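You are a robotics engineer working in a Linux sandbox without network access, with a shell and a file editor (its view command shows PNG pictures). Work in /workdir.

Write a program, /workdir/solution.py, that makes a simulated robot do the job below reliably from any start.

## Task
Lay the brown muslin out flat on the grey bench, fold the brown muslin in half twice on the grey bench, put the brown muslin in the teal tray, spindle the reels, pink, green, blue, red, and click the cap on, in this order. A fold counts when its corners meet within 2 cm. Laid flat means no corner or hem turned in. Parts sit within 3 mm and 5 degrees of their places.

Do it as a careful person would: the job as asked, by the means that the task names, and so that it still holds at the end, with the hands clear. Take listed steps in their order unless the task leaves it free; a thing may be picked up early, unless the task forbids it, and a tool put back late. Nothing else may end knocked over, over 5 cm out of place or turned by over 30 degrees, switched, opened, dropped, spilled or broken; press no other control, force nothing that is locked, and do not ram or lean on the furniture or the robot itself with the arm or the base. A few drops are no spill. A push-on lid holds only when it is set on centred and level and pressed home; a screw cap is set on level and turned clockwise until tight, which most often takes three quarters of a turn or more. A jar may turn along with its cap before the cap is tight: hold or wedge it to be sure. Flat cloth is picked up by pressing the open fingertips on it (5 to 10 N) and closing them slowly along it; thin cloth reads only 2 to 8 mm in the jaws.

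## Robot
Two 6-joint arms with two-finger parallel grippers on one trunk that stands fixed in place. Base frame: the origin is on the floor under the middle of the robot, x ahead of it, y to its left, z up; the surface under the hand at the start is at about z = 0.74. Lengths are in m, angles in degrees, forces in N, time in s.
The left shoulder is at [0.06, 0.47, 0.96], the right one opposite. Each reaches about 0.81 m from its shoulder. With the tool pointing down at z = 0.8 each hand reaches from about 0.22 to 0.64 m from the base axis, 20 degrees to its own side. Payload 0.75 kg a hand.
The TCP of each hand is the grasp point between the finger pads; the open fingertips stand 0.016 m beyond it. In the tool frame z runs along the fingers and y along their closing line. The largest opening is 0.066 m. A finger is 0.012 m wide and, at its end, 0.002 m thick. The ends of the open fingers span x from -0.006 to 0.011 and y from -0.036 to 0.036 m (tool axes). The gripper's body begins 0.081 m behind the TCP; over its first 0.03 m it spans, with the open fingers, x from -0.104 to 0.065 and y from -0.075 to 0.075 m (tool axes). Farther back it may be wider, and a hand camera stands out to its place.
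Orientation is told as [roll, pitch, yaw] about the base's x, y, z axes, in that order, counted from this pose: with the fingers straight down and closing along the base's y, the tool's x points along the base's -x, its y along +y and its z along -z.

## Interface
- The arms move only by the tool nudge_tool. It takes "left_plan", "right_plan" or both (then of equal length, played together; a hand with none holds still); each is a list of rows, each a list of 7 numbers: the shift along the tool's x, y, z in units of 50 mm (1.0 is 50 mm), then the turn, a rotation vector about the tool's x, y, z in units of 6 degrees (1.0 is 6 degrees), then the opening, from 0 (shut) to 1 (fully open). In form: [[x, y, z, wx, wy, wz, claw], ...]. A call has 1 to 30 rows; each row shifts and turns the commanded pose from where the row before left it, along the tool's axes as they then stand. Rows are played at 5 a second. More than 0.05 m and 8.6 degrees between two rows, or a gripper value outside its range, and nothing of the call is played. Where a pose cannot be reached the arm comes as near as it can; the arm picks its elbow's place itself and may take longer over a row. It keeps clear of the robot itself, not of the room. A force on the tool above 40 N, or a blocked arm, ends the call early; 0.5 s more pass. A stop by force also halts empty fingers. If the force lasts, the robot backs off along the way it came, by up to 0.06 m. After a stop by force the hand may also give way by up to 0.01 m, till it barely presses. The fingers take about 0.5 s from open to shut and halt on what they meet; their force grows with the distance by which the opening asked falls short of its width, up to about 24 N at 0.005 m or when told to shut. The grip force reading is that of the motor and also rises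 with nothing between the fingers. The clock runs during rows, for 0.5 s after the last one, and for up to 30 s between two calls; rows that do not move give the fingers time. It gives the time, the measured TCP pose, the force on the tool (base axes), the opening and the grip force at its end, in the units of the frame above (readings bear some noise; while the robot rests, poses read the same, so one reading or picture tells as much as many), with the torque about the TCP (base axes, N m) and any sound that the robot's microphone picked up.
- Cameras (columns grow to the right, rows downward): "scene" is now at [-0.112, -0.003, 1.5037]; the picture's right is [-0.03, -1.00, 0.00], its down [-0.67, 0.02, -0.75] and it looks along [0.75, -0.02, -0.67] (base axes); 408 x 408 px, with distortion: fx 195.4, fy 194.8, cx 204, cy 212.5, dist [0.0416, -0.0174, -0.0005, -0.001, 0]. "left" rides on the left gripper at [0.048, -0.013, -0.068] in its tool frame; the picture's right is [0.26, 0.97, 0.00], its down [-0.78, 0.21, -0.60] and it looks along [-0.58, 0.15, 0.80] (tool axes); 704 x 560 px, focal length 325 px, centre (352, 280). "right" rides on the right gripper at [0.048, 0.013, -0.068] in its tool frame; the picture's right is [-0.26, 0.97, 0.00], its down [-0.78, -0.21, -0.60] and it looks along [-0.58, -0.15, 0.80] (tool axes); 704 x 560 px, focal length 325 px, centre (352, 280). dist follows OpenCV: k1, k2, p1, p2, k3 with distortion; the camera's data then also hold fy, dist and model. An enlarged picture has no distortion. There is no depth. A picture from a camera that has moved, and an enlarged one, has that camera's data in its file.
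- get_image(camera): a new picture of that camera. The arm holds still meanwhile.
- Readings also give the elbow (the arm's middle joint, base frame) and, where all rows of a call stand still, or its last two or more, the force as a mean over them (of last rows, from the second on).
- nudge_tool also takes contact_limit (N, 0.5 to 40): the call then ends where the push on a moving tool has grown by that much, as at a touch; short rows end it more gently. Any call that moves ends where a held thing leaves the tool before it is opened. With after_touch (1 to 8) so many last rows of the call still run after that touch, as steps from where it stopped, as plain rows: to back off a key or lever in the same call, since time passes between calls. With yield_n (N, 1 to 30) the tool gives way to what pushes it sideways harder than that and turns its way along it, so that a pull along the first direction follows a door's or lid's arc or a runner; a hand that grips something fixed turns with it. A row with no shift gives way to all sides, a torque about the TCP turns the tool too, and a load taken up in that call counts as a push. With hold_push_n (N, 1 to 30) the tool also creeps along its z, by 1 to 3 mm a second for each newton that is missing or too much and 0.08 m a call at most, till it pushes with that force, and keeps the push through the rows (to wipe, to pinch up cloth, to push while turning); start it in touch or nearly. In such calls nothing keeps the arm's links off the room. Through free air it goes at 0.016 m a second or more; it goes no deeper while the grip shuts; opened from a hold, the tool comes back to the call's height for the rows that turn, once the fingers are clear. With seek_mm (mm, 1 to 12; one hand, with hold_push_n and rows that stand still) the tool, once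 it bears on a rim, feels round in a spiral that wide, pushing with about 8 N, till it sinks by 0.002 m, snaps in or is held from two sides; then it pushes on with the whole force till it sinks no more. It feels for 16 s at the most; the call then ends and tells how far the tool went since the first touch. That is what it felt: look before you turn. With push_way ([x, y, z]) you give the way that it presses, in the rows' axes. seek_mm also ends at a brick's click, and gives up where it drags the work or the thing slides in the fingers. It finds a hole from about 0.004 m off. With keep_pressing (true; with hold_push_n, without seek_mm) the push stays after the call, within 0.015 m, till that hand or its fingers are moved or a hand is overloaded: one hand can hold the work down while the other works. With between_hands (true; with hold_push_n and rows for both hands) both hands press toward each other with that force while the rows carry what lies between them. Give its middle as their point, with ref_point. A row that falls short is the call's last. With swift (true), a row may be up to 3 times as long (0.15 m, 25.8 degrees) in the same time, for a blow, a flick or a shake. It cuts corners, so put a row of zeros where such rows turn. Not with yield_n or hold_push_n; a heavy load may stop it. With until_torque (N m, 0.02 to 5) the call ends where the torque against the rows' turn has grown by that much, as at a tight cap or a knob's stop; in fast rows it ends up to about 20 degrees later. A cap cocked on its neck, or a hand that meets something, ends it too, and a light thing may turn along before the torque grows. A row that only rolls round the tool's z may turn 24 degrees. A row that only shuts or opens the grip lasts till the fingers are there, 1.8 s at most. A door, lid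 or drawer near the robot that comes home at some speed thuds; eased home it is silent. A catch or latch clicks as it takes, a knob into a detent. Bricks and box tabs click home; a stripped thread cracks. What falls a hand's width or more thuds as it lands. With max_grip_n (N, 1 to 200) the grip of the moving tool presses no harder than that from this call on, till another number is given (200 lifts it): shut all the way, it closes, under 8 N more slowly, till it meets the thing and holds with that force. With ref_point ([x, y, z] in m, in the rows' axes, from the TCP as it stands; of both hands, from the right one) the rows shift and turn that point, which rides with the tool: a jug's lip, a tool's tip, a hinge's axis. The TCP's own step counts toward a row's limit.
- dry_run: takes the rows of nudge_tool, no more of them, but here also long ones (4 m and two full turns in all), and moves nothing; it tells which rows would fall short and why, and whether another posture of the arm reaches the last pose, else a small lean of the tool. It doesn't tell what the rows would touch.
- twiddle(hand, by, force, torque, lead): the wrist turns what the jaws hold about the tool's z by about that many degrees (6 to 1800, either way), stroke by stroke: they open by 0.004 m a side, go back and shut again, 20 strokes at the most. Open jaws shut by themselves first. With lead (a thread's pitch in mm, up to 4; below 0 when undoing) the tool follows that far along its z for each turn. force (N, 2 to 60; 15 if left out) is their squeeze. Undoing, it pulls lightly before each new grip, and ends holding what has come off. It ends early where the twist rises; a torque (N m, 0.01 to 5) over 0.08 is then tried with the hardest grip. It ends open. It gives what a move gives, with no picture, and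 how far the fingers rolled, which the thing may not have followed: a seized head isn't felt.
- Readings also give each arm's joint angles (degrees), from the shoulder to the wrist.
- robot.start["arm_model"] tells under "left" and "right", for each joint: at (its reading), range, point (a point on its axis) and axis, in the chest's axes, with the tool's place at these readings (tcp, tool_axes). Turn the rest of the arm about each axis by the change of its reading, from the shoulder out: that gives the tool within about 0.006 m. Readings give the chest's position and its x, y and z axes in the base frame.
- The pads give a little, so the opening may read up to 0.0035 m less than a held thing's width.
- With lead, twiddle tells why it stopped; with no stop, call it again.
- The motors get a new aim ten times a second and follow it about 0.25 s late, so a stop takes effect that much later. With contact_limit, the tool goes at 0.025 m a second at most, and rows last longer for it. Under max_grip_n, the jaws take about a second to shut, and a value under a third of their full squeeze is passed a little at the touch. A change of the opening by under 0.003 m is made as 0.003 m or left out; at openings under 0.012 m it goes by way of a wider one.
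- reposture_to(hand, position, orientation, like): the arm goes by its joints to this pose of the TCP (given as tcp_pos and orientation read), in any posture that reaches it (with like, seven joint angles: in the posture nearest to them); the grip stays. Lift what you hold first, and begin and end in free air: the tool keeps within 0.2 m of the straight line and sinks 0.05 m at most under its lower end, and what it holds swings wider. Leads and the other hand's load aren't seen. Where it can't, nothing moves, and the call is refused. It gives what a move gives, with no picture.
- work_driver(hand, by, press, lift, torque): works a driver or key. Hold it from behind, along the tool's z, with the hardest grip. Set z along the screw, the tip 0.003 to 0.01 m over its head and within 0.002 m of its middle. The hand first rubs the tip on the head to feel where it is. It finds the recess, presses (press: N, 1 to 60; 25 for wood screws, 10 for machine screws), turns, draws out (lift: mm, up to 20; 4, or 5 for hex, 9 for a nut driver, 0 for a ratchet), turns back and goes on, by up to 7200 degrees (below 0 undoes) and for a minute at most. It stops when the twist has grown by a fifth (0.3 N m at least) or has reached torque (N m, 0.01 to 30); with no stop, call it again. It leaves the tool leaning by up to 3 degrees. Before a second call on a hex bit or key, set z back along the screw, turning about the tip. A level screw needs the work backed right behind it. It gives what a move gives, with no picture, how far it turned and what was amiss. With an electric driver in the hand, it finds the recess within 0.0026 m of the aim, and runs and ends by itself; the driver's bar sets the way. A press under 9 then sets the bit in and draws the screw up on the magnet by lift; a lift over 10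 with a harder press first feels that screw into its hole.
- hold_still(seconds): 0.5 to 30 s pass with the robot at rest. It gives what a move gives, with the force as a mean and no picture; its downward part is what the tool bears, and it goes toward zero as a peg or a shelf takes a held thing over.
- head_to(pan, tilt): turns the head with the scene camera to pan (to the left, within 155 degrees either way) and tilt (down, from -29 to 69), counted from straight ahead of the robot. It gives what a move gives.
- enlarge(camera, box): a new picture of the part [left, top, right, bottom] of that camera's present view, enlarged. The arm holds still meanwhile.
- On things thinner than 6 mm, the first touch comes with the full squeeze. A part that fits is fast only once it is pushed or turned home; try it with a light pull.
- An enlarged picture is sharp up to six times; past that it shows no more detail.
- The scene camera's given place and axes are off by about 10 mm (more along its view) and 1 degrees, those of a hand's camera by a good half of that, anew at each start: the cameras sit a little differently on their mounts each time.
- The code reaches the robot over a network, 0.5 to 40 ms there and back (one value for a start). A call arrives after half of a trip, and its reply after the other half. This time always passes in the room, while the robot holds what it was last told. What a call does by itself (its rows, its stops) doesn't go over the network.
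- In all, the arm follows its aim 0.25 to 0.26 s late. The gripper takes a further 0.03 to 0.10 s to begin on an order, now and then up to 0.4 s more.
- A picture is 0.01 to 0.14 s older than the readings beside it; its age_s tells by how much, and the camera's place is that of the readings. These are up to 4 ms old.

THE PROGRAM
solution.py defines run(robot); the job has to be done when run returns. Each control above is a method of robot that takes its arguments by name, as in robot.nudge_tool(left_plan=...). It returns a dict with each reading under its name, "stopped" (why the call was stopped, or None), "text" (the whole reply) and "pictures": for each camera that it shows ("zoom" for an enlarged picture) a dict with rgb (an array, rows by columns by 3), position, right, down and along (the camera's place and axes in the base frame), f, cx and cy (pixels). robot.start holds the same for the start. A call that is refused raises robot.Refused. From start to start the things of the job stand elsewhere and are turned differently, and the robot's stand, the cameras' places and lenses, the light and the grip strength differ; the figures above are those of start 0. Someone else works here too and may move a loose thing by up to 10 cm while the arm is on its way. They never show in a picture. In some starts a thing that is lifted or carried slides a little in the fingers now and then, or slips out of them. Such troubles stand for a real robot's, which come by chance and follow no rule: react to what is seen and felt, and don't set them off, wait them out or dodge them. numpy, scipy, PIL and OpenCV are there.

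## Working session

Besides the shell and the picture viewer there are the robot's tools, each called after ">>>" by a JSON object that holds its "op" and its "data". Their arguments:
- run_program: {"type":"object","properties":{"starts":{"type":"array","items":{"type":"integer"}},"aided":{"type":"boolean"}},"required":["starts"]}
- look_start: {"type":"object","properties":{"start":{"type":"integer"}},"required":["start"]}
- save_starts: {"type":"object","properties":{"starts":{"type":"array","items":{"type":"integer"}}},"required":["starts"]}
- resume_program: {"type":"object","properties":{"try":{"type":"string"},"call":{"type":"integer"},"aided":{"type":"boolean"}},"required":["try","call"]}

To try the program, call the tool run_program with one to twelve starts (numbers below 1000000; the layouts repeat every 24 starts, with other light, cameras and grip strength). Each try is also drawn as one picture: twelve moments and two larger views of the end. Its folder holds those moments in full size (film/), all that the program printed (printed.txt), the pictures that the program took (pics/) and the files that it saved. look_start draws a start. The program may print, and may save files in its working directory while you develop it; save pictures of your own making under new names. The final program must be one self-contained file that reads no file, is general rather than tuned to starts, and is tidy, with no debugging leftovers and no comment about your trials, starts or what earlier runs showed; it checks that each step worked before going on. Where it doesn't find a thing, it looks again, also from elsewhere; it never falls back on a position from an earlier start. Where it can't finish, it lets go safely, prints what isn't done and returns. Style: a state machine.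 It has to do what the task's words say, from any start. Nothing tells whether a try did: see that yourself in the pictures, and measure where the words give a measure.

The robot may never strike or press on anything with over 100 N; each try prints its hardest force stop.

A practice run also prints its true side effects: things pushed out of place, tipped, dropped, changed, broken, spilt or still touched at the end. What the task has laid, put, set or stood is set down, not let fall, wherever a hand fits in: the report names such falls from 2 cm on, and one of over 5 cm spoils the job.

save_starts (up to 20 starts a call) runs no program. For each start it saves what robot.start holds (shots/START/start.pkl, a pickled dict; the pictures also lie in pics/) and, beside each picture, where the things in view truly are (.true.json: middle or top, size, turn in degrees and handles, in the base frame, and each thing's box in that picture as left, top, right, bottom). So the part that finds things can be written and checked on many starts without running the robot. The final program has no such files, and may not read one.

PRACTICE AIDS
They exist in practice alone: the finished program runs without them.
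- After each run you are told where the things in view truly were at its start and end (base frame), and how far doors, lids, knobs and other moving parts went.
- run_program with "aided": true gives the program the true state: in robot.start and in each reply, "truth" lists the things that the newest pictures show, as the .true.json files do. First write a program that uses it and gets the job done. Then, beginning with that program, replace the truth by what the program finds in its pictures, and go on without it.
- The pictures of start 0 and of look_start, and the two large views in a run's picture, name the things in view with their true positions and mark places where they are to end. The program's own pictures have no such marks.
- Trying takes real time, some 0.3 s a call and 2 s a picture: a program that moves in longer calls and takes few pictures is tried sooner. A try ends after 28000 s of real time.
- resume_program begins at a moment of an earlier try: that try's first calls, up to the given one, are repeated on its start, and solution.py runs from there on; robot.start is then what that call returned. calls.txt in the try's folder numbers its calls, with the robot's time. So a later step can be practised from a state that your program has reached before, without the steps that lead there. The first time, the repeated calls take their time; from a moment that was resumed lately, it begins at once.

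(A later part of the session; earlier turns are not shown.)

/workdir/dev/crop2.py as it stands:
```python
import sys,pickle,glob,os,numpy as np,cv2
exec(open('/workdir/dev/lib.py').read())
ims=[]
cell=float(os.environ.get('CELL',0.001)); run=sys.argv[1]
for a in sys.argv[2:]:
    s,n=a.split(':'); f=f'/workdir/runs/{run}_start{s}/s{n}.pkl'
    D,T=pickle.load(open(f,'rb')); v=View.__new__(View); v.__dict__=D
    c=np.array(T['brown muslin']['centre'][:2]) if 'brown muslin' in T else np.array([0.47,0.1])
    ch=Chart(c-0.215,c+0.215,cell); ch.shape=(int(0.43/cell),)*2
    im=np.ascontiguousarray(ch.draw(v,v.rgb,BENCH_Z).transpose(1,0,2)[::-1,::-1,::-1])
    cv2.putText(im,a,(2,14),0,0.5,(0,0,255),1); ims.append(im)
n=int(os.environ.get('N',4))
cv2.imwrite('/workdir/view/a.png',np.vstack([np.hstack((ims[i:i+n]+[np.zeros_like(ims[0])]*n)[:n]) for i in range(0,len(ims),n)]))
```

View /workdir/view/a.png

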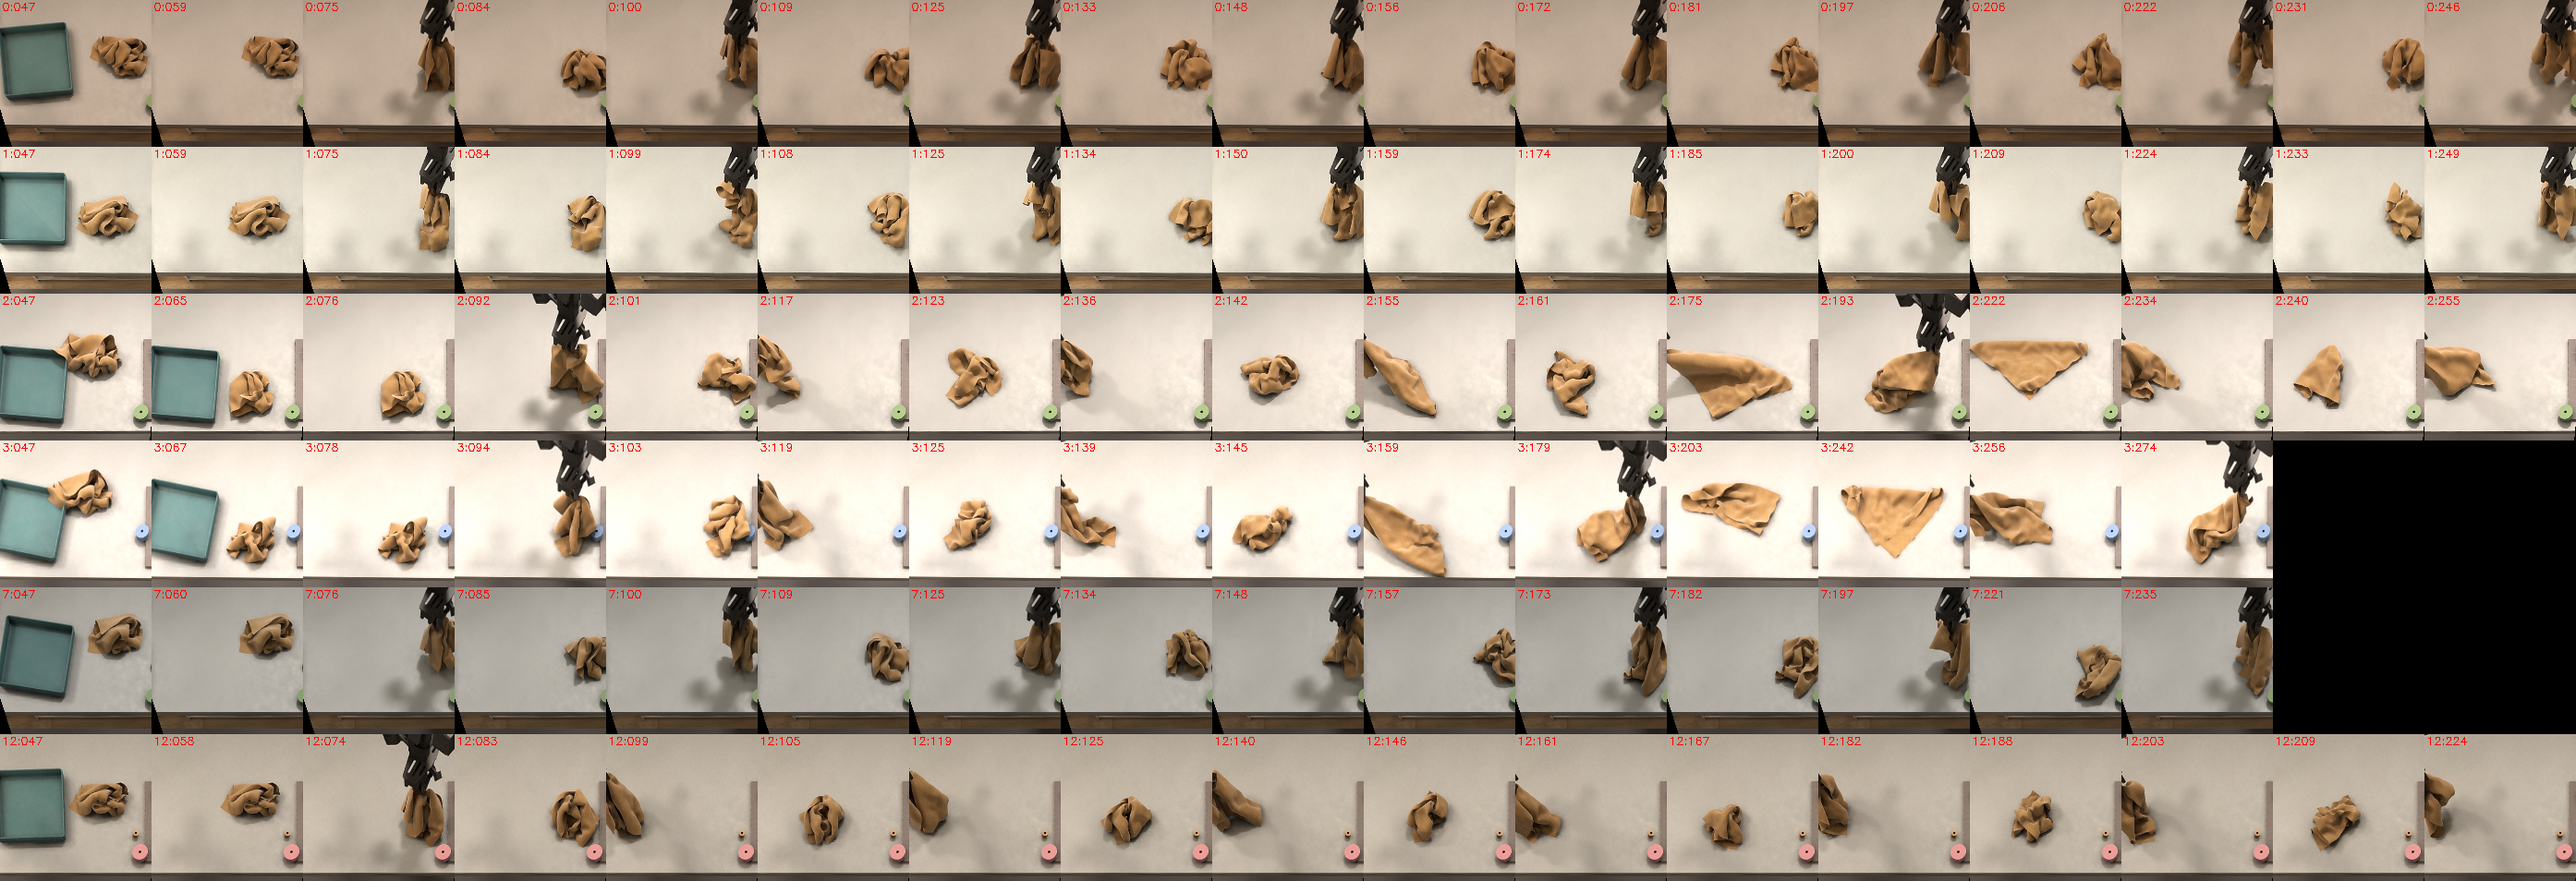

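```bash
cd /workdir && sed -n '/# -- spreading/,/# -- folding/p' dev/g_across.py.txt; sed -n '/def plan_grip/,/def edge_grip/p' dev/g_across.py.txt
```

```text
    # -- spreading

    def open_further(self, sheet):
        """One step toward flat: lay the cloth out by a hem if one shows, else open it crosswise."""
        hem = self.plan_hem(sheet) if sheet.share > (0.7 if self.laid_by_hem else 0.3) else None
        self.laid_by_hem = False
        if hem:
            self.lay_by_hem(sheet, *hem)
            self.laid_by_hem = True
        else:
            self.open_crosswise(self.lift_by_a_corner(sheet))

    def lift_by_a_corner(self, sheet):
        choices = [(grip.cost / 3 + corner_doubt(tip) / 2 - 25 * norm(tip.point - sheet.middle) + self.chance.random(), hand, grip)
                   for tip in sheet.tips() for hand in HANDS for grip in [self.plan_grip(hand, sheet, tip.point, tip)] if grip]
        if not choices:
            raise Trouble("no part of the muslin is within reach")
        _, hand, grip = min(choices, key=lambda choice: choice[0])
        self.hover({hand: grip})
        self.take(hand, grip)
        axes = pointing(self.rig.arms[hand].heading_to(sheet.middle))
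        self.glide({hand: (at_height((self.rig.tip(hand)[:2] + sheet.middle) / 2, BENCH_Z + 0.2), axes)})
        self.glide({hand: (at_height(self.place + (0.1, 0.11), BENCH_Z + 0.47), axes)})
        return hand

    def open_crosswise(self, hand):
        """One hand holds the cloth by a corner. The other takes it beside the opposite one, and both lay it out."""
        rig, other = self.rig, OTHER[hand]
        first, last = ((self.front + 0.08, 0.21), (self.front + 0.2, self.right + 0.02)) if hand == "right" else (
            (self.front + 0.1, self.right + 0.05), (self.front + 0.2, self.right + 0.42))
        first, last = np.array(first), np.array(last)
        axes = pointing(rig.arms[hand].heading_to((first + last) / 2))
        route = [(at_height(first + t * (last - first), BENCH_Z + up), axes)
                 for t, up in ((0, 0.46), (0.15, 0.42), (0.4, 0.33), (0.65, 0.24), (0.85, 0.17), (1, 0.13))]
        self.glide({hand: route[0]})
        self.carry({hand: route[1:]}, step=0.025)
        sheet = self.see()
        end = sheet.tip_toward(heading(first - last)).index
        beside = [sheet.edge[(end + k * round(0.06 / sheet.STEP)) % len(sheet.edge)] for k in (1, -1)]
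        grips = [grip for point in beside for grip in [self.plan_grip(other, sheet, point)] if grip]
        if not grips:
            raise Trouble("the trailing end of the muslin is out of reach")
        grip = min(grips, key=lambda grip: grip.cost)
        self.hover({other: grip})
        self.take(other, grip)
        apart = np.clip(norm(rig.tip("left") - rig.tip("right")) - 0.02, 0.22, 0.4)
        axes = {h: pointing(-SIDE[h] * 35) for h in HANDS}
        self.glide({h: (np.array([self.front + 0.08, self.right + 0.22 + SIDE[h] * apart / 2, BENCH_Z + 0.3]), axes[h])
                    for h in HANDS})
        apart = self.stretch(0.43)
        self.lay({h: np.array([self.front + 0.29, self.right + 0.02 + apart * (h == "left"), BENCH_Z]) for h in HANDS},
                 axes, toward(0), 0.24)
        self.release(HANDS)

    def plan_hem(self, sheet):
        """Both hands' tips and grips for the pair of tips that looks most like the ends of a hem, or None."""
        choices, grips = [], {}
        for a, b in itertools.permutations(sheet.tips(), 2):
            length = norm(b.point - a.point)
            bow = np.abs((sheet.arc(a.index, b.index) - a.point) @ perp(unit(b.point - a.point))).max()
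            if 0.26 < length < 0.365 and bow < 0.04:
                tips = dict(zip(("right", "left"), sorted((a, b), key=lambda tip: tip.point[1])))
                for hand, tip in tips.items():
                    if (hand, tip.index) not in grips:
                        grips[hand, tip.index] = self.plan_grip(hand, sheet, tip.point, tip)
                pair = {hand: grips[hand, tip.index] for hand, tip in tips.items()}
                if all(pair.values()):
                    doubt = abs(length - 0.338) / 0.02 + bow / 0.012 + corner_doubt(a) + corner_doubt(b)
                    choices.append((doubt + sum(grip.cost for grip in pair.values()) / 4 + self.chance.random(), tips, pair))
                log('  hem', f3(a.point), f3(b.point), f3(choices[-1][0], 1) if all(pair.values()) else None)  #D
        return min(choices, key=lambda choice: choice[0])[1:] if choices else None

    def take_both(self, grips):
        if not all(grips.values()):
            raise Trouble("the muslin is out of reach")
        self.hover(grips)
        return {hand: self.take(hand, grip) for hand, grip in grips.items()}

    def lay_by_hem(self, sheet, tips, grips):
        """Lift the cloth by the ends of a hem. Held by two true corners, it is laid flat; else so that two come to lie open."""
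        hem = tips["left"].point - tips["right"].point
        grips = self.take_both(grips)
        held_well = (sheet.share > 0.7 and norm(tips["left"].corner - tips["right"].corner) > CLOTH_SIDE - 0.02
                     and all(is_square(tips[h]) and grips[h].kind == "across" for h in HANDS)
                     and (sheet.middle - tips["right"].point)[0] > 0.1 and abs(heading(hem) - 90) < 35)
        axes = {h: pointing(np.clip(wrap(yaw_of(g.axes) + 90 - heading(hem)), -70, 70)) for h, g in grips.items()}
        span = grips["left"].spot - grips["right"].spot
        apart, centre = min(norm(span) - 0.02, HEM_SPAN), grips["right"].spot + span / 2
        middle = self.place[1] + CLOTH_SIDE / 2 - 0.02
        self.glide({h: (at_height(centre + SIDE[h] * apart / 2 * unit(span) + 0.4 * (sheet.middle - centre), BENCH_Z + 0.15),
                        grips[h].axes) for h in HANDS})
        self.glide({h: (np.array([self.front + 0.12, middle + SIDE[h] * apart / 2, BENCH_Z + 0.33]), axes[h]) for h in HANDS})
        log('  lay', 'fine' if held_well else 'rough')  #D
        if held_well:
            self.lay_toward_robot(middle, axes)
        else:
            self.drape(middle, self.stretch(HEM_SPAN), axes, OPEN_DRAPE)
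        self.release(HANDS)

    def lay_toward_robot(self, middle, axes):
        """Lay the cloth out from the back of the bench, anew if its free corners do not come to lie open."""
        length = CLOTH_SIDE - 0.02
        ends = {h: np.array([self.place[0] + 0.015, middle + SIDE[h] * HEM_SPAN / 2, BENCH_Z]) for h in HANDS}
        room = next((room for room in np.arange(1.15, 1.0, -0.025) if self.rig.arms["right"].leaned_to_reach(
            ends["right"] + length * np.array([room, 0, LAY_ROUTE[0][1]]), axes["right"], 78) is not None), 1.0)
        routes = {h: [(end + length * np.array([min(back, room), 0.0, up]), axes[h]) for back, up in LAY_ROUTE]
                  for h, end in ends.items()}
        for _ in range(3):
            self.glide({h: route[0] for h, route in routes.items()})
            self.carry({h: route[1:] for h, route in routes.items()}, step=0.022)
            far = [sheet.tip_toward(way) for sheet in [self.see()] for way in (-45, 45)]
            if all(is_square(tip) and tip.corner[0] > ends["right"][0] + length - 0.02 for tip in far):
                return

    def drape(self, middle, apart, axes, route):
        """Hang the cloth in front of the bench and draw it up over the edge, which strokes its hem out."""
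        for part, step in zip(route, (0.03, 0.023)):
            self.carry({h: [(np.array([self.front + x, middle + SIDE[h] * apart / 2, BENCH_Z + up]), axes[h]) for x, up in part]
                        for h in HANDS}, step)

    # -- folding
    def plan_grip(self, hand, sheet, target, tip=None):
        """The best way for that hand to take the cloth at the target, or None; across the tip, if there is one."""
        arm, options = self.rig.arms[hand], []
        ahead = arm.heading_to(target)
        for yaw in ahead + np.arange(-110, 111, 10):
            askew = abs(wrap(yaw - heading(tip.inward), 180)) if tip else 0.0
            strain = askew / 40 + abs(yaw - ahead) / 150
            if tip and askew < 35:
                options += [(strain + rank / 5, yaw, spot, opening, "across")
                            for rank, (spot, opening) in enumerate(self.straddles(sheet, tip, yaw))]
            spot = sheet.pinch_spot(target, yaw, PINCH_OPENING)
            if spot is not None:
                options.append((strain + 100 * norm(spot - target), yaw, spot, PINCH_OPENING, "on"))
        best = None
        for cost, yaw, spot, opening, kind in sorted(options, key=lambda option: option[0]):
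            if best and cost >= best.cost:
                break
            axes = arm.level_grip(at_height(spot, BENCH_Z), yaw)
            if axes is not None and self.fits(hand, spot, axes, opening):
                grip = Grip(cost + (lean_of(axes) / 25) ** 2, target, spot, axes, opening, kind)
                best = grip if best is None or grip.cost < best.cost else best
        return best

    def edge_grip(self, hand, point, inward, yaw, lean=0.0, kind="along"):
```

```bash
cd /workdir && cat src/c_vision.py
```

```text
# ---------------------------------------------------------------- seeing

# Hue range (degrees), saturation range and least brightness, relative to the grey of the bench.
COLOURS = {"pink": (-28, -1, 0.17, 0.45, 0.55), "red": (-4, 14, 0.46, 0.85, 0.3), "green": (72, 125, 0.15, 0.6, 0.3),
           "blue": (204, 232, 0.19, 0.6, 0.3), "teal": (165, 203, 0.13, 0.75, 0.15), "brown": (19, 42, 0.27, 0.85, 0.1),
           "board": (-60, 24, 0.035, 0.17, 0.5)}


def sample(image, uv):
    """Bilinear values of the image at the pixels."""
    uv = np.asarray(uv, np.float32)
    flat = uv.reshape(len(uv), -1, 2)
    values = cv2.remap(image, flat[..., 0], flat[..., 1], cv2.INTER_LINEAR, borderMode=cv2.BORDER_REPLICATE)
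    return values.reshape(uv.shape[:-1] + image.shape[2:])


def bench_grey(view):
    """The colour that the grey bench has in this picture."""
    grid = np.stack(np.meshgrid(np.arange(0.3, 0.9, 0.01), np.arange(-0.6, 0.5, 0.01)), -1).reshape(-1, 2)
    points = at_height(grid, BENCH_Z)
    colours = sample(view.rgb, view.project(points[view.sees(points)])[:, None])[:, 0].astype(float)
    low, high = np.percentile(colours.min(1), [55, 90])
    return np.median(colours[(colours.min(1) >= low) & (colours.min(1) <= high)], 0)


def hsv_of(rgb, grey):
    return cv2.cvtColor(cv2.GaussianBlur(rgb.astype(np.float32), (0, 0), 0.7) / np.float32(grey), cv2.COLOR_RGB2HSV)


def colour_mask(hsv, name):
    low, high, pale, rich, dark = COLOURS[name]
    return (((hsv[..., 0] - low) % 360 <= high - low) & (hsv[..., 1] >= pale) & (hsv[..., 1] <= rich)
            & (hsv[..., 2] >= dark)).astype(np.uint8)


def disc(radius):
    return cv2.getStructuringElement(cv2.MORPH_ELLIPSE, (2 * radius + 1,) * 2)


def opened(mask, radius):
    return cv2.morphologyEx(mask, cv2.MORPH_OPEN, disc(radius))


def closed(mask, radius):
    return cv2.morphologyEx(mask, cv2.MORPH_CLOSE, disc(radius))


def blobs(mask, least=1):
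    """The connected parts of a mask as (mask, area, centre), largest first."""
    count, labels, stats, centres = cv2.connectedComponentsWithStats(mask)
    order = sorted(range(1, count), key=lambda k: -stats[k, cv2.CC_STAT_AREA])[:12]
    return [((labels == k).astype(np.uint8), stats[k, cv2.CC_STAT_AREA], centres[k])
            for k in order if stats[k, cv2.CC_STAT_AREA] >= least]


def outline(mask):
    return max(cv2.findContours(mask, cv2.RETR_EXTERNAL, cv2.CHAIN_APPROX_NONE)[0], key=len)[:, 0]


def filled(mask, contour):
    return cv2.fillPoly(np.zeros_like(mask), [np.round(contour).astype(np.int32)], 1)


def find_edges(view, points, tangents, reach, hidden=None, image=None, falling=None):
    """Look across the projected model edges for the nearest strong step in colour.

    Where falling is set, only a step down toward the tangent's right (seen from above) counts.
    Gives the pixels found, the unit normals there, and which of the points found one."""
    image = np.log(view.rgb.astype(np.float32) + 15) if image is None else image[..., None]
    uv = view.project(points)
    along = unit(view.project(points + 0.001 * tangents) - uv)
    normal = perp(along)
    steps = np.arange(-reach - 1, reach + 1.01, 0.5)
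    line = uv[:, None] + steps[None, :, None] * normal[:, None]
    profile = sum(sample(image, line + k * along[:, None]) for k in range(-2, 3)) / 5
    profile = (profile[:, :-2] + 2 * profile[:, 1:-1] + profile[:, 2:]) / 4
    change = profile[:, 2:] - profile[:, :-2]
    strength = np.linalg.norm(change, axis=-1)
    steps = steps[2:-2]
    peaks = np.zeros_like(strength, bool)
    peaks[:, 1:-1] = (strength[:, 1:-1] >= strength[:, :-2]) & (strength[:, 1:-1] > strength[:, 2:])
    if falling is not None:
        peaks &= (change.sum(-1) < 0) | ~falling[:, None]
    best = np.clip(np.argmax(peaks * np.sqrt(strength) * np.exp(-0.7 * (steps / reach) ** 2), 1), 1, len(steps) - 2)
    before, peak, after = (strength[np.arange(len(uv)), best + k] for k in (-1, 0, 1))
    shift = steps[best] + 0.5 * np.clip((before - after) / np.minimum(2 * (before - 2 * peak + after), -1e-9), -1, 1)
    pixels = uv + shift[:, None] * normal
    found = view.sees(points, 4) & (peak > 0.035) & peaks.any(1)
    if hidden is not None:
        found &= sample(hidden, pixels[:, None] + [[-3], [0], [3]] * normal[:, None]).max(1) == 0
    return pixels, normal, found


def faces(view, points, tangents):
    """Whether the camera stands on the outer side of these edges, which run anticlockwise."""
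    return np.sum((points - view.place)[:, :2] * perp(tangents[:, :2]), 1) > 0


def tealness(view):
    levels = np.log(view.rgb.astype(np.float32) + 15)
    return 2 * (levels[..., 1] + levels[..., 2]) - 4 * levels[..., 0]


def polygon_edges(corners, z, count, inset=0.012):
    """Points along the sides of a level polygon, and the sides' directions there."""
    points, tangents = [], []
    for a, b in zip(corners, np.roll(corners, -1, 0)):
        way = unit(b - a)
        points.append(np.linspace(a + inset * way, b - inset * way, count))
        tangents.append(np.tile(way, (count, 1)))
    return at_height(np.concatenate(points), z), at_height(np.concatenate(tangents), 0.0)


def circle_edges(centre, normal, radius, count):
    angles = np.linspace(0, 2 * np.pi, count, endpoint=False)
    spokes = at_height(np.stack([np.cos(angles), np.sin(angles)], -1), 0.0) @ turn_onto(UP, normal).T
    return centre + radius * spokes, np.cross(normal, spokes)


class Chart:
    """A level grid laid over a part of the bench: columns run along x, rows along y."""

    def __init__(self, low, high, cell):
        self.low, self.cell = np.asarray(low, float), cell
        self.shape = tuple(np.ceil((np.asarray(high) - self.low) / cell).astype(int)[::-1] + 1)

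    def to_bench(self, cells):
        return self.low + np.asarray(cells, float) * self.cell

    def to_cells(self, xy):
        return (np.asarray(xy, float)[..., :2] - self.low) / self.cell

    def points(self, z):
        return at_height(self.to_bench(np.stack(np.meshgrid(*map(np.arange, self.shape[::-1])), -1)), z)

    def draw(self, view, image, z):
        """The image of that view as seen from straight above, true at the height z."""
        points = self.points(z)
        top = sample(image, view.project(points))
        top[~view.sees(points, 0)] = 0
        return top


def best_rectangle(chart, score, size, yaws, allowed=True):
    """Middle and yaw of the rectangle of that size that gathers the most score inside and the least around it."""
    best, half = (-np.inf, None), int(np.ceil((norm(size) / 2 + 0.03) / chart.cell))
    for yaw in yaws:
        inside, around = (cv2.fillPoly(np.zeros((2 * half + 1,) * 2, np.float32), [np.round(
            rectangle((half, half), (size + grow) / chart.cell, yaw)).astype(np.int32)], 1) for grow in (0, 0.03))
        fit = np.where(allowed, cv2.filter2D(np.float32(score), -1, 2 * inside - around, borderType=0), -np.inf)
        if fit.max() > best[0]:
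            best = fit.max(), np.r_[chart.to_bench(np.unravel_index(fit.argmax(), fit.shape)[::-1]), yaw]
    return best[1]


def guess_tray(view):
    """Middle and yaw of the tray, roughly."""
    chart = Chart((0.15, -0.2), (0.9, 0.8), 0.004)
    hsv = chart.draw(view, hsv_of(view.rgb, bench_grey(view)), BENCH_Z + TRAY_HEIGHT)
    teal = colour_mask(hsv, "teal")
    if teal.sum() * chart.cell ** 2 < 0.15 * TRAY_SIZE ** 2:
        raise Trouble("the tray is not in sight")
    grey = (hsv[..., 2] > 0.6) & (hsv[..., 1] < 0.1)
    return best_rectangle(chart, teal - 1.0 * grey, np.full(2, TRAY_SIZE), np.arange(-45, 45, 2.0))


def tray_edges(tray):
    return polygon_edges(rectangle(tray[:2], np.full(2, TRAY_SIZE), tray[2]), BENCH_Z + TRAY_HEIGHT, 10, 0.025)


def find_tray(view):
    """Middle and yaw of the tray, by the rims of the walls whose inside shows."""
    tray, image = guess_tray(view), tealness(view)
    for reach in (8, 4, 2):
        points, tangents = tray_edges(tray)
        inner = ~faces(view, points, tangents)
        uv, across, found = find_edges(view, points, tangents, reach, None, image, inner)
        spread, start = np.array([0.01, 0.01, 3.0]), tray
        tray = least_squares(lambda x: np.r_[np.sum((view.project(tray_edges(x)[0]) - uv) * across, 1)[found & inner],
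                                             (x - start) / spread], start, x_scale=spread, loss="soft_l1").x
    return np.r_[tray[:2], wrap(tray[2], 90)]


def find_reel_hole(view, hsv, name, near=None, within=None):
    """The pixel of the hole in the top of the reel of that colour, or None."""
    for mask, area, centre in blobs(closed(opened(colour_mask(hsv, name), 1), 1), 30):
        spot = view.on_level(centre, BOARD_Z + REEL_HEIGHT) if near is None else near
        if view.ray(centre)[2] > -0.1 and near is None:
            continue
        radius = REEL_RADIUS[name] * view.focal[0] / view.depth(spot)
        if not 0.3 < area / (np.pi * radius ** 2) < 2.6 or (near is None and not on_bench(spot)):
            continue
        if near is not None and norm(view.project(near) - centre) > within * radius / REEL_RADIUS[name]:
            continue
        body = cv2.erode(filled(mask, outline(mask)), disc(1))
        face = np.percentile(hsv[..., 2][mask > 0], 70)
        for hole, size, middle in blobs(body & (hsv[..., 2] < 0.55 * face), 3):
            ring = (cv2.dilate(hole, disc(max(3, int(radius / 5)))) > 0) & (cv2.dilate(hole, disc(2)) == 0)
            if 0.005 < size / (np.pi * radius ** 2) < 0.1 and np.mean(hsv[..., 2][ring] > 0.75 * face) > 0.9:
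                rows, columns = np.nonzero(cv2.dilate(hole, disc(2)))
                weight = np.clip(0.85 - hsv[rows, columns, 2] / face, 0, 0.35)
                return np.array([columns @ weight, rows @ weight]) / weight.sum()
    return None


def guess_reels(view):
    """Where the reels lie, roughly, by their colours."""
    hsv, places = hsv_of(view.rgb, bench_grey(view)), {}
    for name, radius in REEL_RADIUS.items():
        for _, area, centre in blobs(closed(opened(colour_mask(hsv, name), 1), 1), 12):
            spot = view.on_level(centre, BOARD_Z + REEL_HEIGHT / 2)
            if on_bench(spot) and 0.3 < area / (np.pi * (radius * view.focal[0] / view.depth(spot)) ** 2) < 2.6:
                places.setdefault(name, spot)
    return places


def on_bench(point):
    """Whether a point lies on the part of the bench where the things of the job can be."""
    return 0.18 < point[0] < 0.85 and -0.65 < point[1] < 0.65


def guess_spindle(view, board):
    """Where the spindle stands, roughly: its foot is the dark disc on the board."""
    chart = Chart(board[:2] - 0.22, board[:2] + 0.22, 0.002)
    hsv = chart.draw(view, hsv_of(view.rgb, bench_grey(view)), BOARD_Z + 0.008)
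    on_board = filled(np.zeros(chart.shape, np.uint8), chart.to_cells(rectangle(board[:2], BOARD_SIZE, board[2])))
    dark = ((hsv[..., 2] < 0.5) & (hsv[..., 1] < 0.25)).astype(np.float32) * on_board
    foot = disc(round(SPINDLE_FOOT_RADIUS / chart.cell)).astype(np.float32)
    fit = cv2.filter2D(dark, -1, foot / foot.sum(), borderType=0)
    if fit.max() < 0.3:
        raise Trouble("the spindle is not in sight")
    return chart.to_bench(np.unravel_index(fit.argmax(), fit.shape)[::-1])


def fit_line(points):
    """A point on the line through the points, and its direction from the first toward the last."""
    way = np.linalg.svd(points - points.mean(0), full_matrices=False)[2][0]
    return points.mean(0), way * np.sign(way @ (points[-1] - points[0]))


def meeting_point(first, second):
    (a, u), (b, v) = first, second
    return a + u * ((b - a) @ perp(v)) / (u @ perp(v) + 1e-9)


Tip = namedtuple("Tip", "index point inward angle crooked blunt corner")


class Sheet:
    """The outline of the muslin on the bench, as one picture shows it."""

    STEP = 0.002

    def __init__(self, view, chart, near, least, floor=0.0):
        self.view, self.chart = view, chart
        hsv = chart.draw(view, hsv_of(view.rgb, view.grey), BENCH_Z + floor + 0.002)
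        parts = blobs(closed(opened(colour_mask(hsv, "brown"), 1), 2), least / chart.cell ** 2)
        parts = [part for part in parts if np.median(hsv[..., 1][part[0] > 0]) < 0.64]
        if not parts:
            raise Trouble("the muslin is not in sight")
        mask = min(parts, key=lambda part: norm(chart.to_bench(part[2]) - near[:2]) / np.sqrt(part[1]))[0]
        self.mask = filled(mask, outline(mask))
        self.share = self.mask.sum() * (chart.cell / CLOTH_SIDE) ** 2
        self.middle = chart.to_bench(np.argwhere(self.mask).mean(0)[::-1])
        self.depth = cv2.distanceTransform(np.pad(self.mask, 1), cv2.DIST_L2, 5) * chart.cell
        edge = chart.to_bench(outline(self.mask)[::-1])
        edge = sum(np.roll(edge, k, 0) for k in (-1, 0, 1)) / 3
        run = np.r_[0, np.cumsum(np.linalg.norm(np.diff(edge, axis=0), axis=1))]
        self.edge = np.stack([np.interp(np.arange(0, run[-1], self.STEP), run, edge[:, k]) for k in (0, 1)], -1)

    def inside(self, points):
        """How far inside the outline the points lie; 0 outside."""
        return sample(self.depth, self.chart.to_cells(points).reshape(len(points), -1, 2) + 1).reshape(points.shape[:-1])

    def arc(self, first, last):
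        """The outline between two of its points, anticlockwise."""
        return self.edge[np.arange(first, first + (last - first) % len(self.edge) + 1) % len(self.edge)]

    def beside(self, index, run):
        """The point of the outline that far anticlockwise from one of its points."""
        return self.edge[(index + round(run / self.STEP)) % len(self.edge)]

    def tip_at(self, index, span=0.05):
        """The shape of the outline round one of its points; blunt is how far it falls short of a sharp corner."""
        count = round(span / self.STEP)
        sides = self.arc(index + count // 5, index + count), self.arc(index - count, index - count // 5)[::-1]
        lines = [fit_line(side) for side in sides]
        corner = meeting_point(*lines)
        crooked = max(np.abs((side - point) @ perp(way)).max() for side, (point, way) in zip(sides, lines))
        inward = unit(perp(lines[0][1] - lines[1][1]))
        return Tip(index, self.edge[index], inward, (heading(lines[1][1]) - heading(lines[0][1])) % 360, crooked,
                   np.linalg.norm(self.edge - corner, axis=1).min(), corner)

    def tip_toward(self, degrees):
        return self.tip_at(int(np.argmax(self.edge @ toward(degrees))))

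    def tips(self, span=0.04):
        """The places where the outline juts out."""
        count = round(span / self.STEP)
        ahead, behind = (unit(np.roll(self.edge, k, 0) - self.edge) for k in (-count, count))
        angles = np.degrees(np.arctan2(np.sum(perp(ahead) * behind, 1), np.sum(ahead * behind, 1))) % 360
        sharpest = np.min([np.roll(angles, k) for k in range(-count // 2, count // 2 + 1)], 0)
        return [self.tip_at(i, 1.25 * span) for i in np.nonzero((angles < 145) & (angles <= sharpest))[0]]

    def corners(self):
        """The near right, far right, far left and near left corner of a roughly rectangular outline."""
        yaw = wrap(cv2.minAreaRect(np.float32(self.edge))[2], 90)
        return [self.tip_toward(yaw + way) for way in (-135, -45, 45, 135)]

    def edge_shift(self, point, inward, least, most):
        """How far an edge lies from that point, judged by its parts from least to most to both sides of it."""
        aside, depth = np.abs((self.edge - point) @ perp(inward)), (self.edge - point) @ inward
        near = (aside >= least) & (aside < most) & (np.abs(depth) < 0.025)
        if near.sum() * self.STEP < most - least:
            raise Trouble("the muslin's edge is not where it was seen")
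        return np.percentile(depth[near], 70) * inward

    def pinch_spot(self, target, yaw, opening, margin=0.005):
        """The spot nearest to the target where both open fingertips stand on the cloth, or None."""
        spots = target + np.stack(np.meshgrid(*[np.arange(-0.08, 0.08, 0.002)] * 2), -1).reshape(-1, 2)
        pads = [a * FINGERTIP_HALF_WIDTH * toward(yaw) + b * (opening / 2 + 0.001) * perp(toward(yaw))
                for a in (1, -1) for b in (1, 0, -1)]
        spots = spots[np.min([self.inside(spots + pad) for pad in pads], 0) >= margin]
        return spots[np.argmin(np.linalg.norm(spots - target, axis=1))] if len(spots) else None


def corner_doubt(tip):
    """Near 0 for a tip that looks like a square corner lying flat."""
    return min(abs(tip.angle - 90) / 25, 2.0) + min(tip.crooked / 0.004, 1.5) + min(tip.blunt / 0.008, 1.5)


def is_square(tip):
    return abs(tip.angle - 90) < 17 and tip.crooked < 0.004 and tip.blunt < 0.008
```

```bash
cd /workdir && CELL=0.0035 python dev/crop.py runs/110_start* ; cat dev/crop.py
```

```text
import sys,pickle,glob,os,numpy as np,cv2
exec(open('/workdir/dev/lib.py').read())
rows=[]
cell=float(os.environ.get('CELL',0.003))
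for d in sys.argv[1:]:
    row=[]
    for f in sorted(glob.glob(d+'/s[0-9]*.pkl')):
        D,T=pickle.load(open(f,'rb')); v=View.__new__(View); v.__dict__=D
        ch=Chart((0.2,-0.15),(0.75,0.42),cell)
        im=np.ascontiguousarray(ch.draw(v,v.rgb,BENCH_Z).transpose(1,0,2)[::-1,::-1,::-1])
        cv2.putText(im,d.rstrip('/').split('start')[-1]+':'+os.path.basename(f)[1:4],(2,11),0,0.4,(0,0,255),1); row.append(im)
    rows.append(row)
n=int(os.environ.get('N',max(map(len,rows))))
rows=[r[i:i+n] for r in rows for i in range(0,len(r),n)]
cv2.imwrite('/workdir/view/a.png',np.vstack([np.hstack(r+[np.zeros_like(r[0])]*(n-len(r))) for r in rows]))
```

View /workdir/view/a.png

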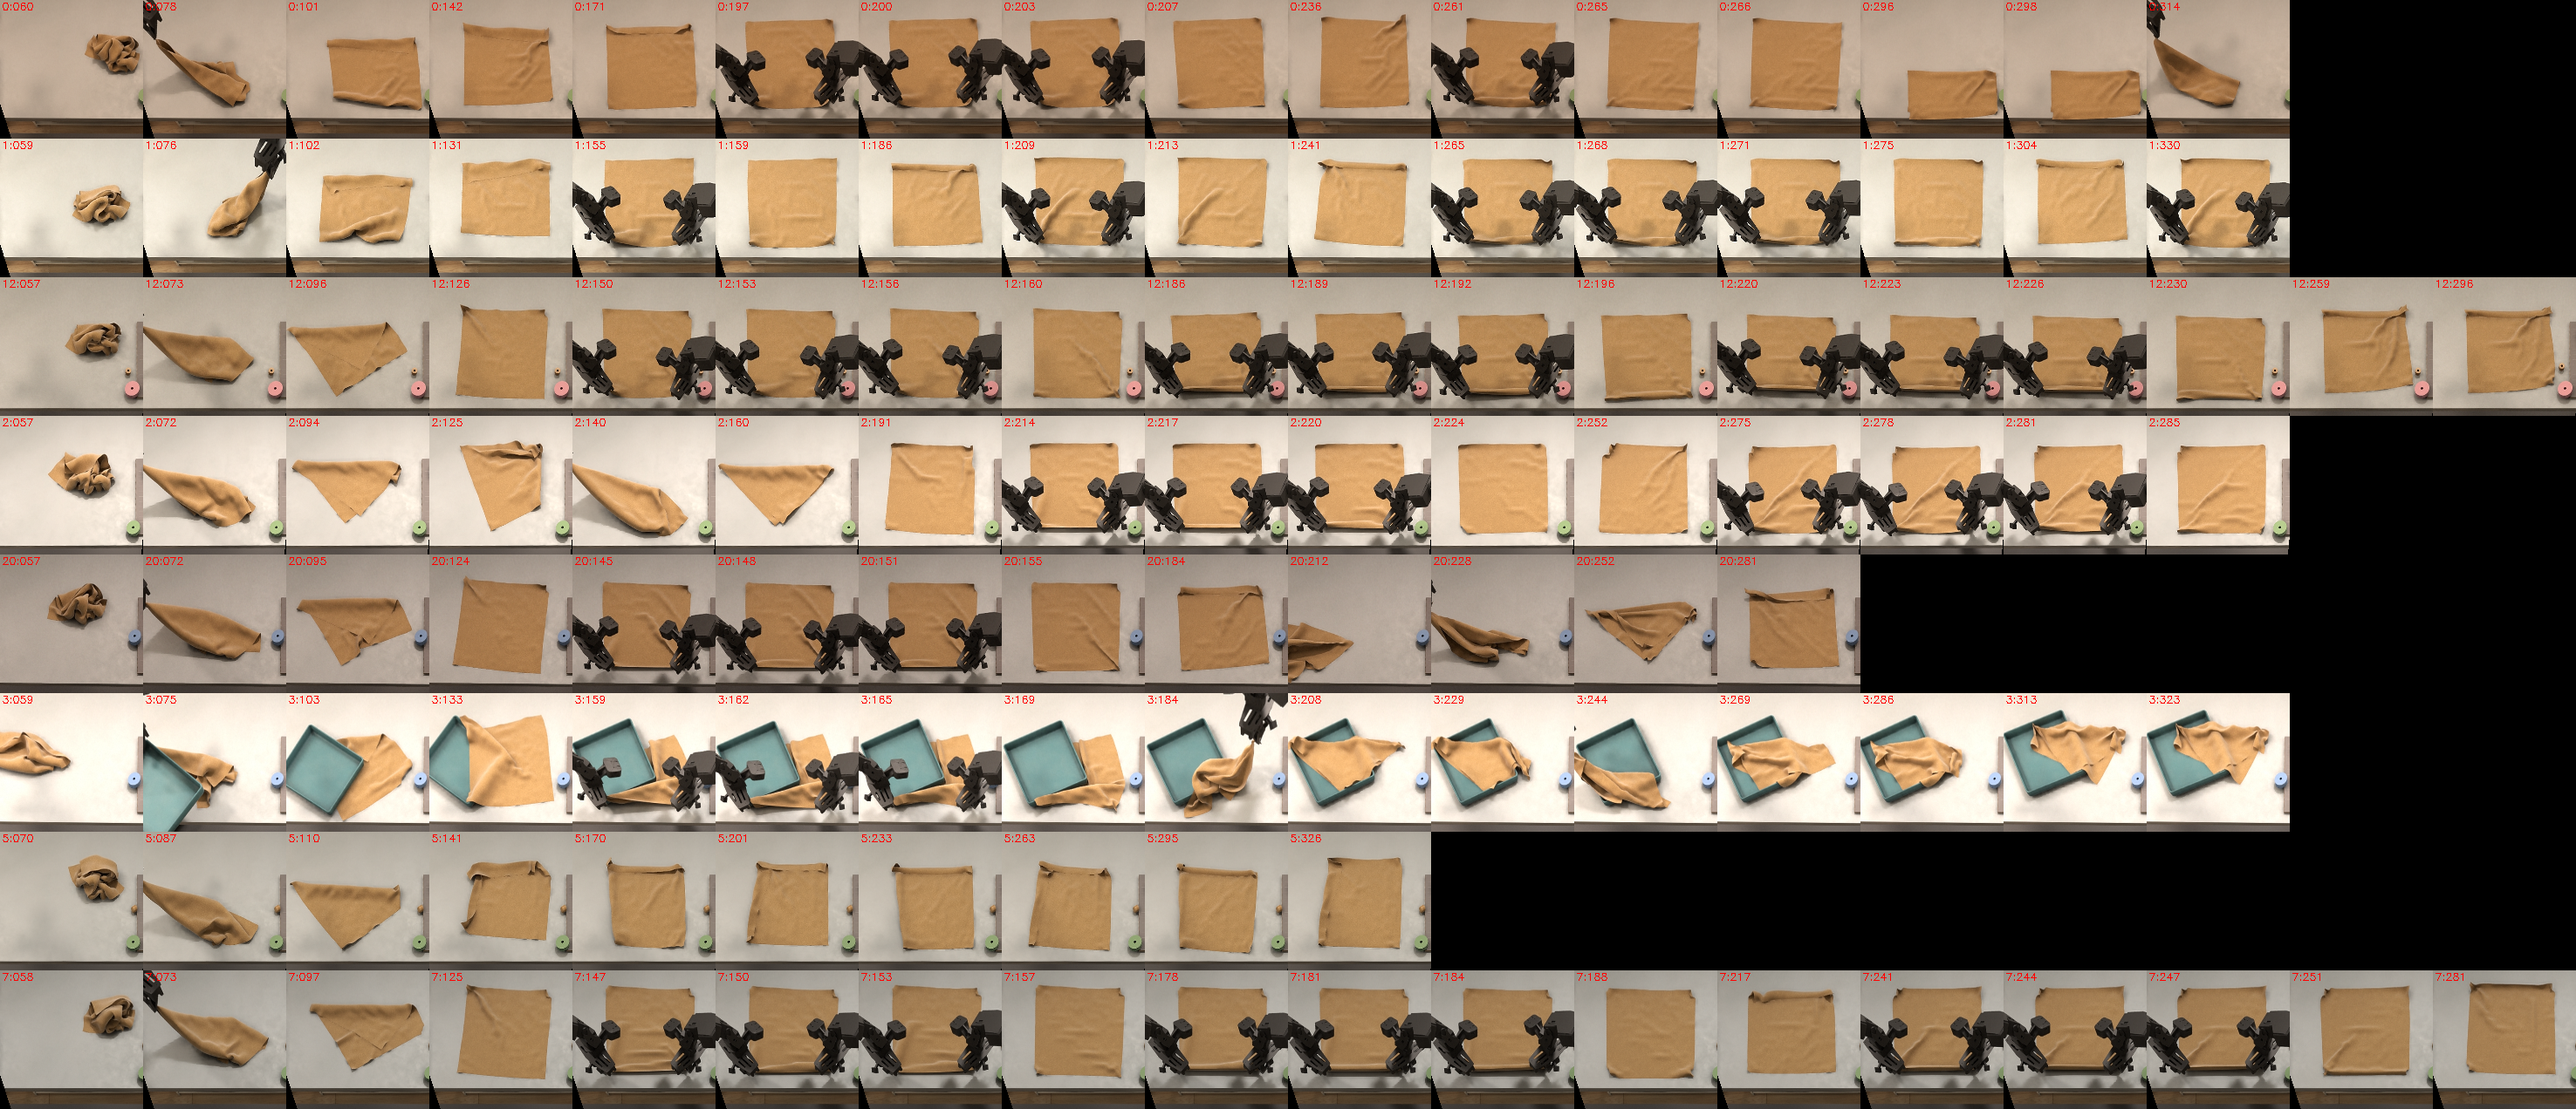

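```bash
cd /workdir && sed -n '/^s222/,/^s234/p' runs/113_start2/log.txt | cut -c1-260; echo; sed -n '/^s203/,/^s256/p' runs/113_start3/log.txt | cut -c1-260; python dev/crop2.py 113 2:222 3:203 3:242
```

```text
s222 share 0.44 (0.531,-0.024 a120 c6.8 b3.4) (0.558,-0.029 a78 c4.0 b6.6) (0.546,0.430 a62 c1.3 b0.9) (0.549,0.434 a56 c3.2 b3.3)
     true [[0.38, 0.18, 0.742], [0.537, 0.427, 0.75], [0.349, 0.195, 0.741], [0.531, -0.024, 0.762]] open 0.42 top 0.766
  hem [0.55, 0.431] [0.352, 0.194] [2.4, None]
  hem [0.352, 0.194] [0.554, -0.024] [2.7, None]
  pressed [0.482, 0.2] yaw -33 [227 t364.9] left tip[0.4822, 0.2003, 0.7435] lean0 F[-0.1, 0.3, 10.6] w0.0418
  shut [229 t369.3] left tip[0.4832, 0.199, 0.7635] lean0 F[1.2, -0.4, -2.0] w0.0021
s234 share 0.31 (0.399,0.175 a49 c4.0 b30.0) (0.568,0.380 a143 c2.1 b2.0) (0.486,0.525 a65 c1.8 b9.3) (0.352,0.302 a88 c4.1 b4.3)

s203 share 0.36 (0.397,0.071 a97 c0.6 b0.3) (0.546,-0.007 a91 c0.4 b2.9) (0.586,0.258 a160 c2.5 b0.1) (0.511,0.381 a75 c6.5 b16.7)
     true [[0.493, 0.275, 0.749], [0.5, 0.356, 0.741], [0.401, 0.063, 0.741], [0.436, 0.082, 0.742]] open 0.33 top 0.779
  hem [0.526, 0.364] [0.397, 0.069] [2.3, 4.7]
  pressed [0.534, 0.295] yaw -24 [208 t346.9] left tip[0.5332, 0.2934, 0.7471] lean0 F[1.7, -0.5, 12.0] w0.0419
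   STOP 209 stopped in row 6 (left hand): the held thing left the tool; the commanded pose is now the measured one
  shut [211 t353.1] left tip[0.5374, 0.2923, 0.7519] lean1 F[1.0, -0.6, -3.2] w0.0017
   REACH right -2.3 [0.457, 0.068, 0.774]
   REACH right -2.3 [0.457, 0.068, 0.774]
   REACH right -4.8 [0.452, 0.064, 0.746]
  pressed [0.459, 0.069] yaw 36 [217 t357.2] right tip[0.4594, 0.0693, 0.747] lean22 F[2.7, 5.5, 6.1] w0.0416
   REACH right -4.5 [0.454, 0.065, 0.75]
   STOP 219 stopped in row 4 (right hand): the held thing left the tool; the commanded pose is now the measured one
  shut [219 t361.6] right tip[0.4617, 0.0718, 0.7653] lean23 F[2.0, 3.9, 0.4] w0.0
   REACH right -2.3 [0.457, 0.068, 0.774]
   REACH right -2.3 [0.457, 0.068, 0.774]
   REACH right -4.8 [0.452, 0.064, 0.746]
  pressed [0.459, 0.069] yaw 36 [226 t366.4] right tip[0.4575, 0.0683, 0.749] lean21 F[0.5, 0.6, 0.6] w0.0419
   REACH right -4.5 [0.454, 0.065, 0.75]
  shut [228 t369.8] right tip[0.463, 0.071, 0.7678] lean23 F[2.8, 2.9, -3.0] w0.0013
  lay rough 0.227
   stretch 0.25 0.017 10.1
   stretch 0.272 0.022 8.9
   stretch 0.295 0.023 8.9
   stretch 0.318 0.023 7.8
   REACH left -1.6 [0.186, 0.282, 1.032]
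== checkpoint 240 move_tray_aside 396.2
  tray [0.368, 0.62, 1.229] true [0.369, 0.619, 0.755]
== checkpoint 241 spread 396.2
s242 share 0.5 (0.307,0.132 a90 c4.0 b2.1) (0.575,-0.051 a73 c4.4 b7.6) (0.559,0.338 a95 c2.1 b4.6) (0.380,0.217 a159 c4.0 b0.3)
     true [[0.351, 0.202, 0.741], [0.505, 0.315, 0.741], [0.306, 0.132, 0.741], [0.534, -0.026, 0.751]] open 0.47 top 0.771
  pressed [0.463, 0.14] yaw -39 [249 t404.6] left tip[0.4626, 0.1406, 0.7435] lean0 F[-0.9, -0.1, 11.3] w0.0419
  shut [251 t408.3] left tip[0.4638, 0.1392, 0.7623] lean0 F[0.2, -1.2, -1.9] w0.0017
s256 share 0.38 (0.361,0.117 a90 c1.4 b1.8) (0.518,0.140 a85 c0.9 b3.9) (0.545,0.420 a111 c4.8 b0.5) (0.390,0.399 a110 c6.2 b1.4)
```

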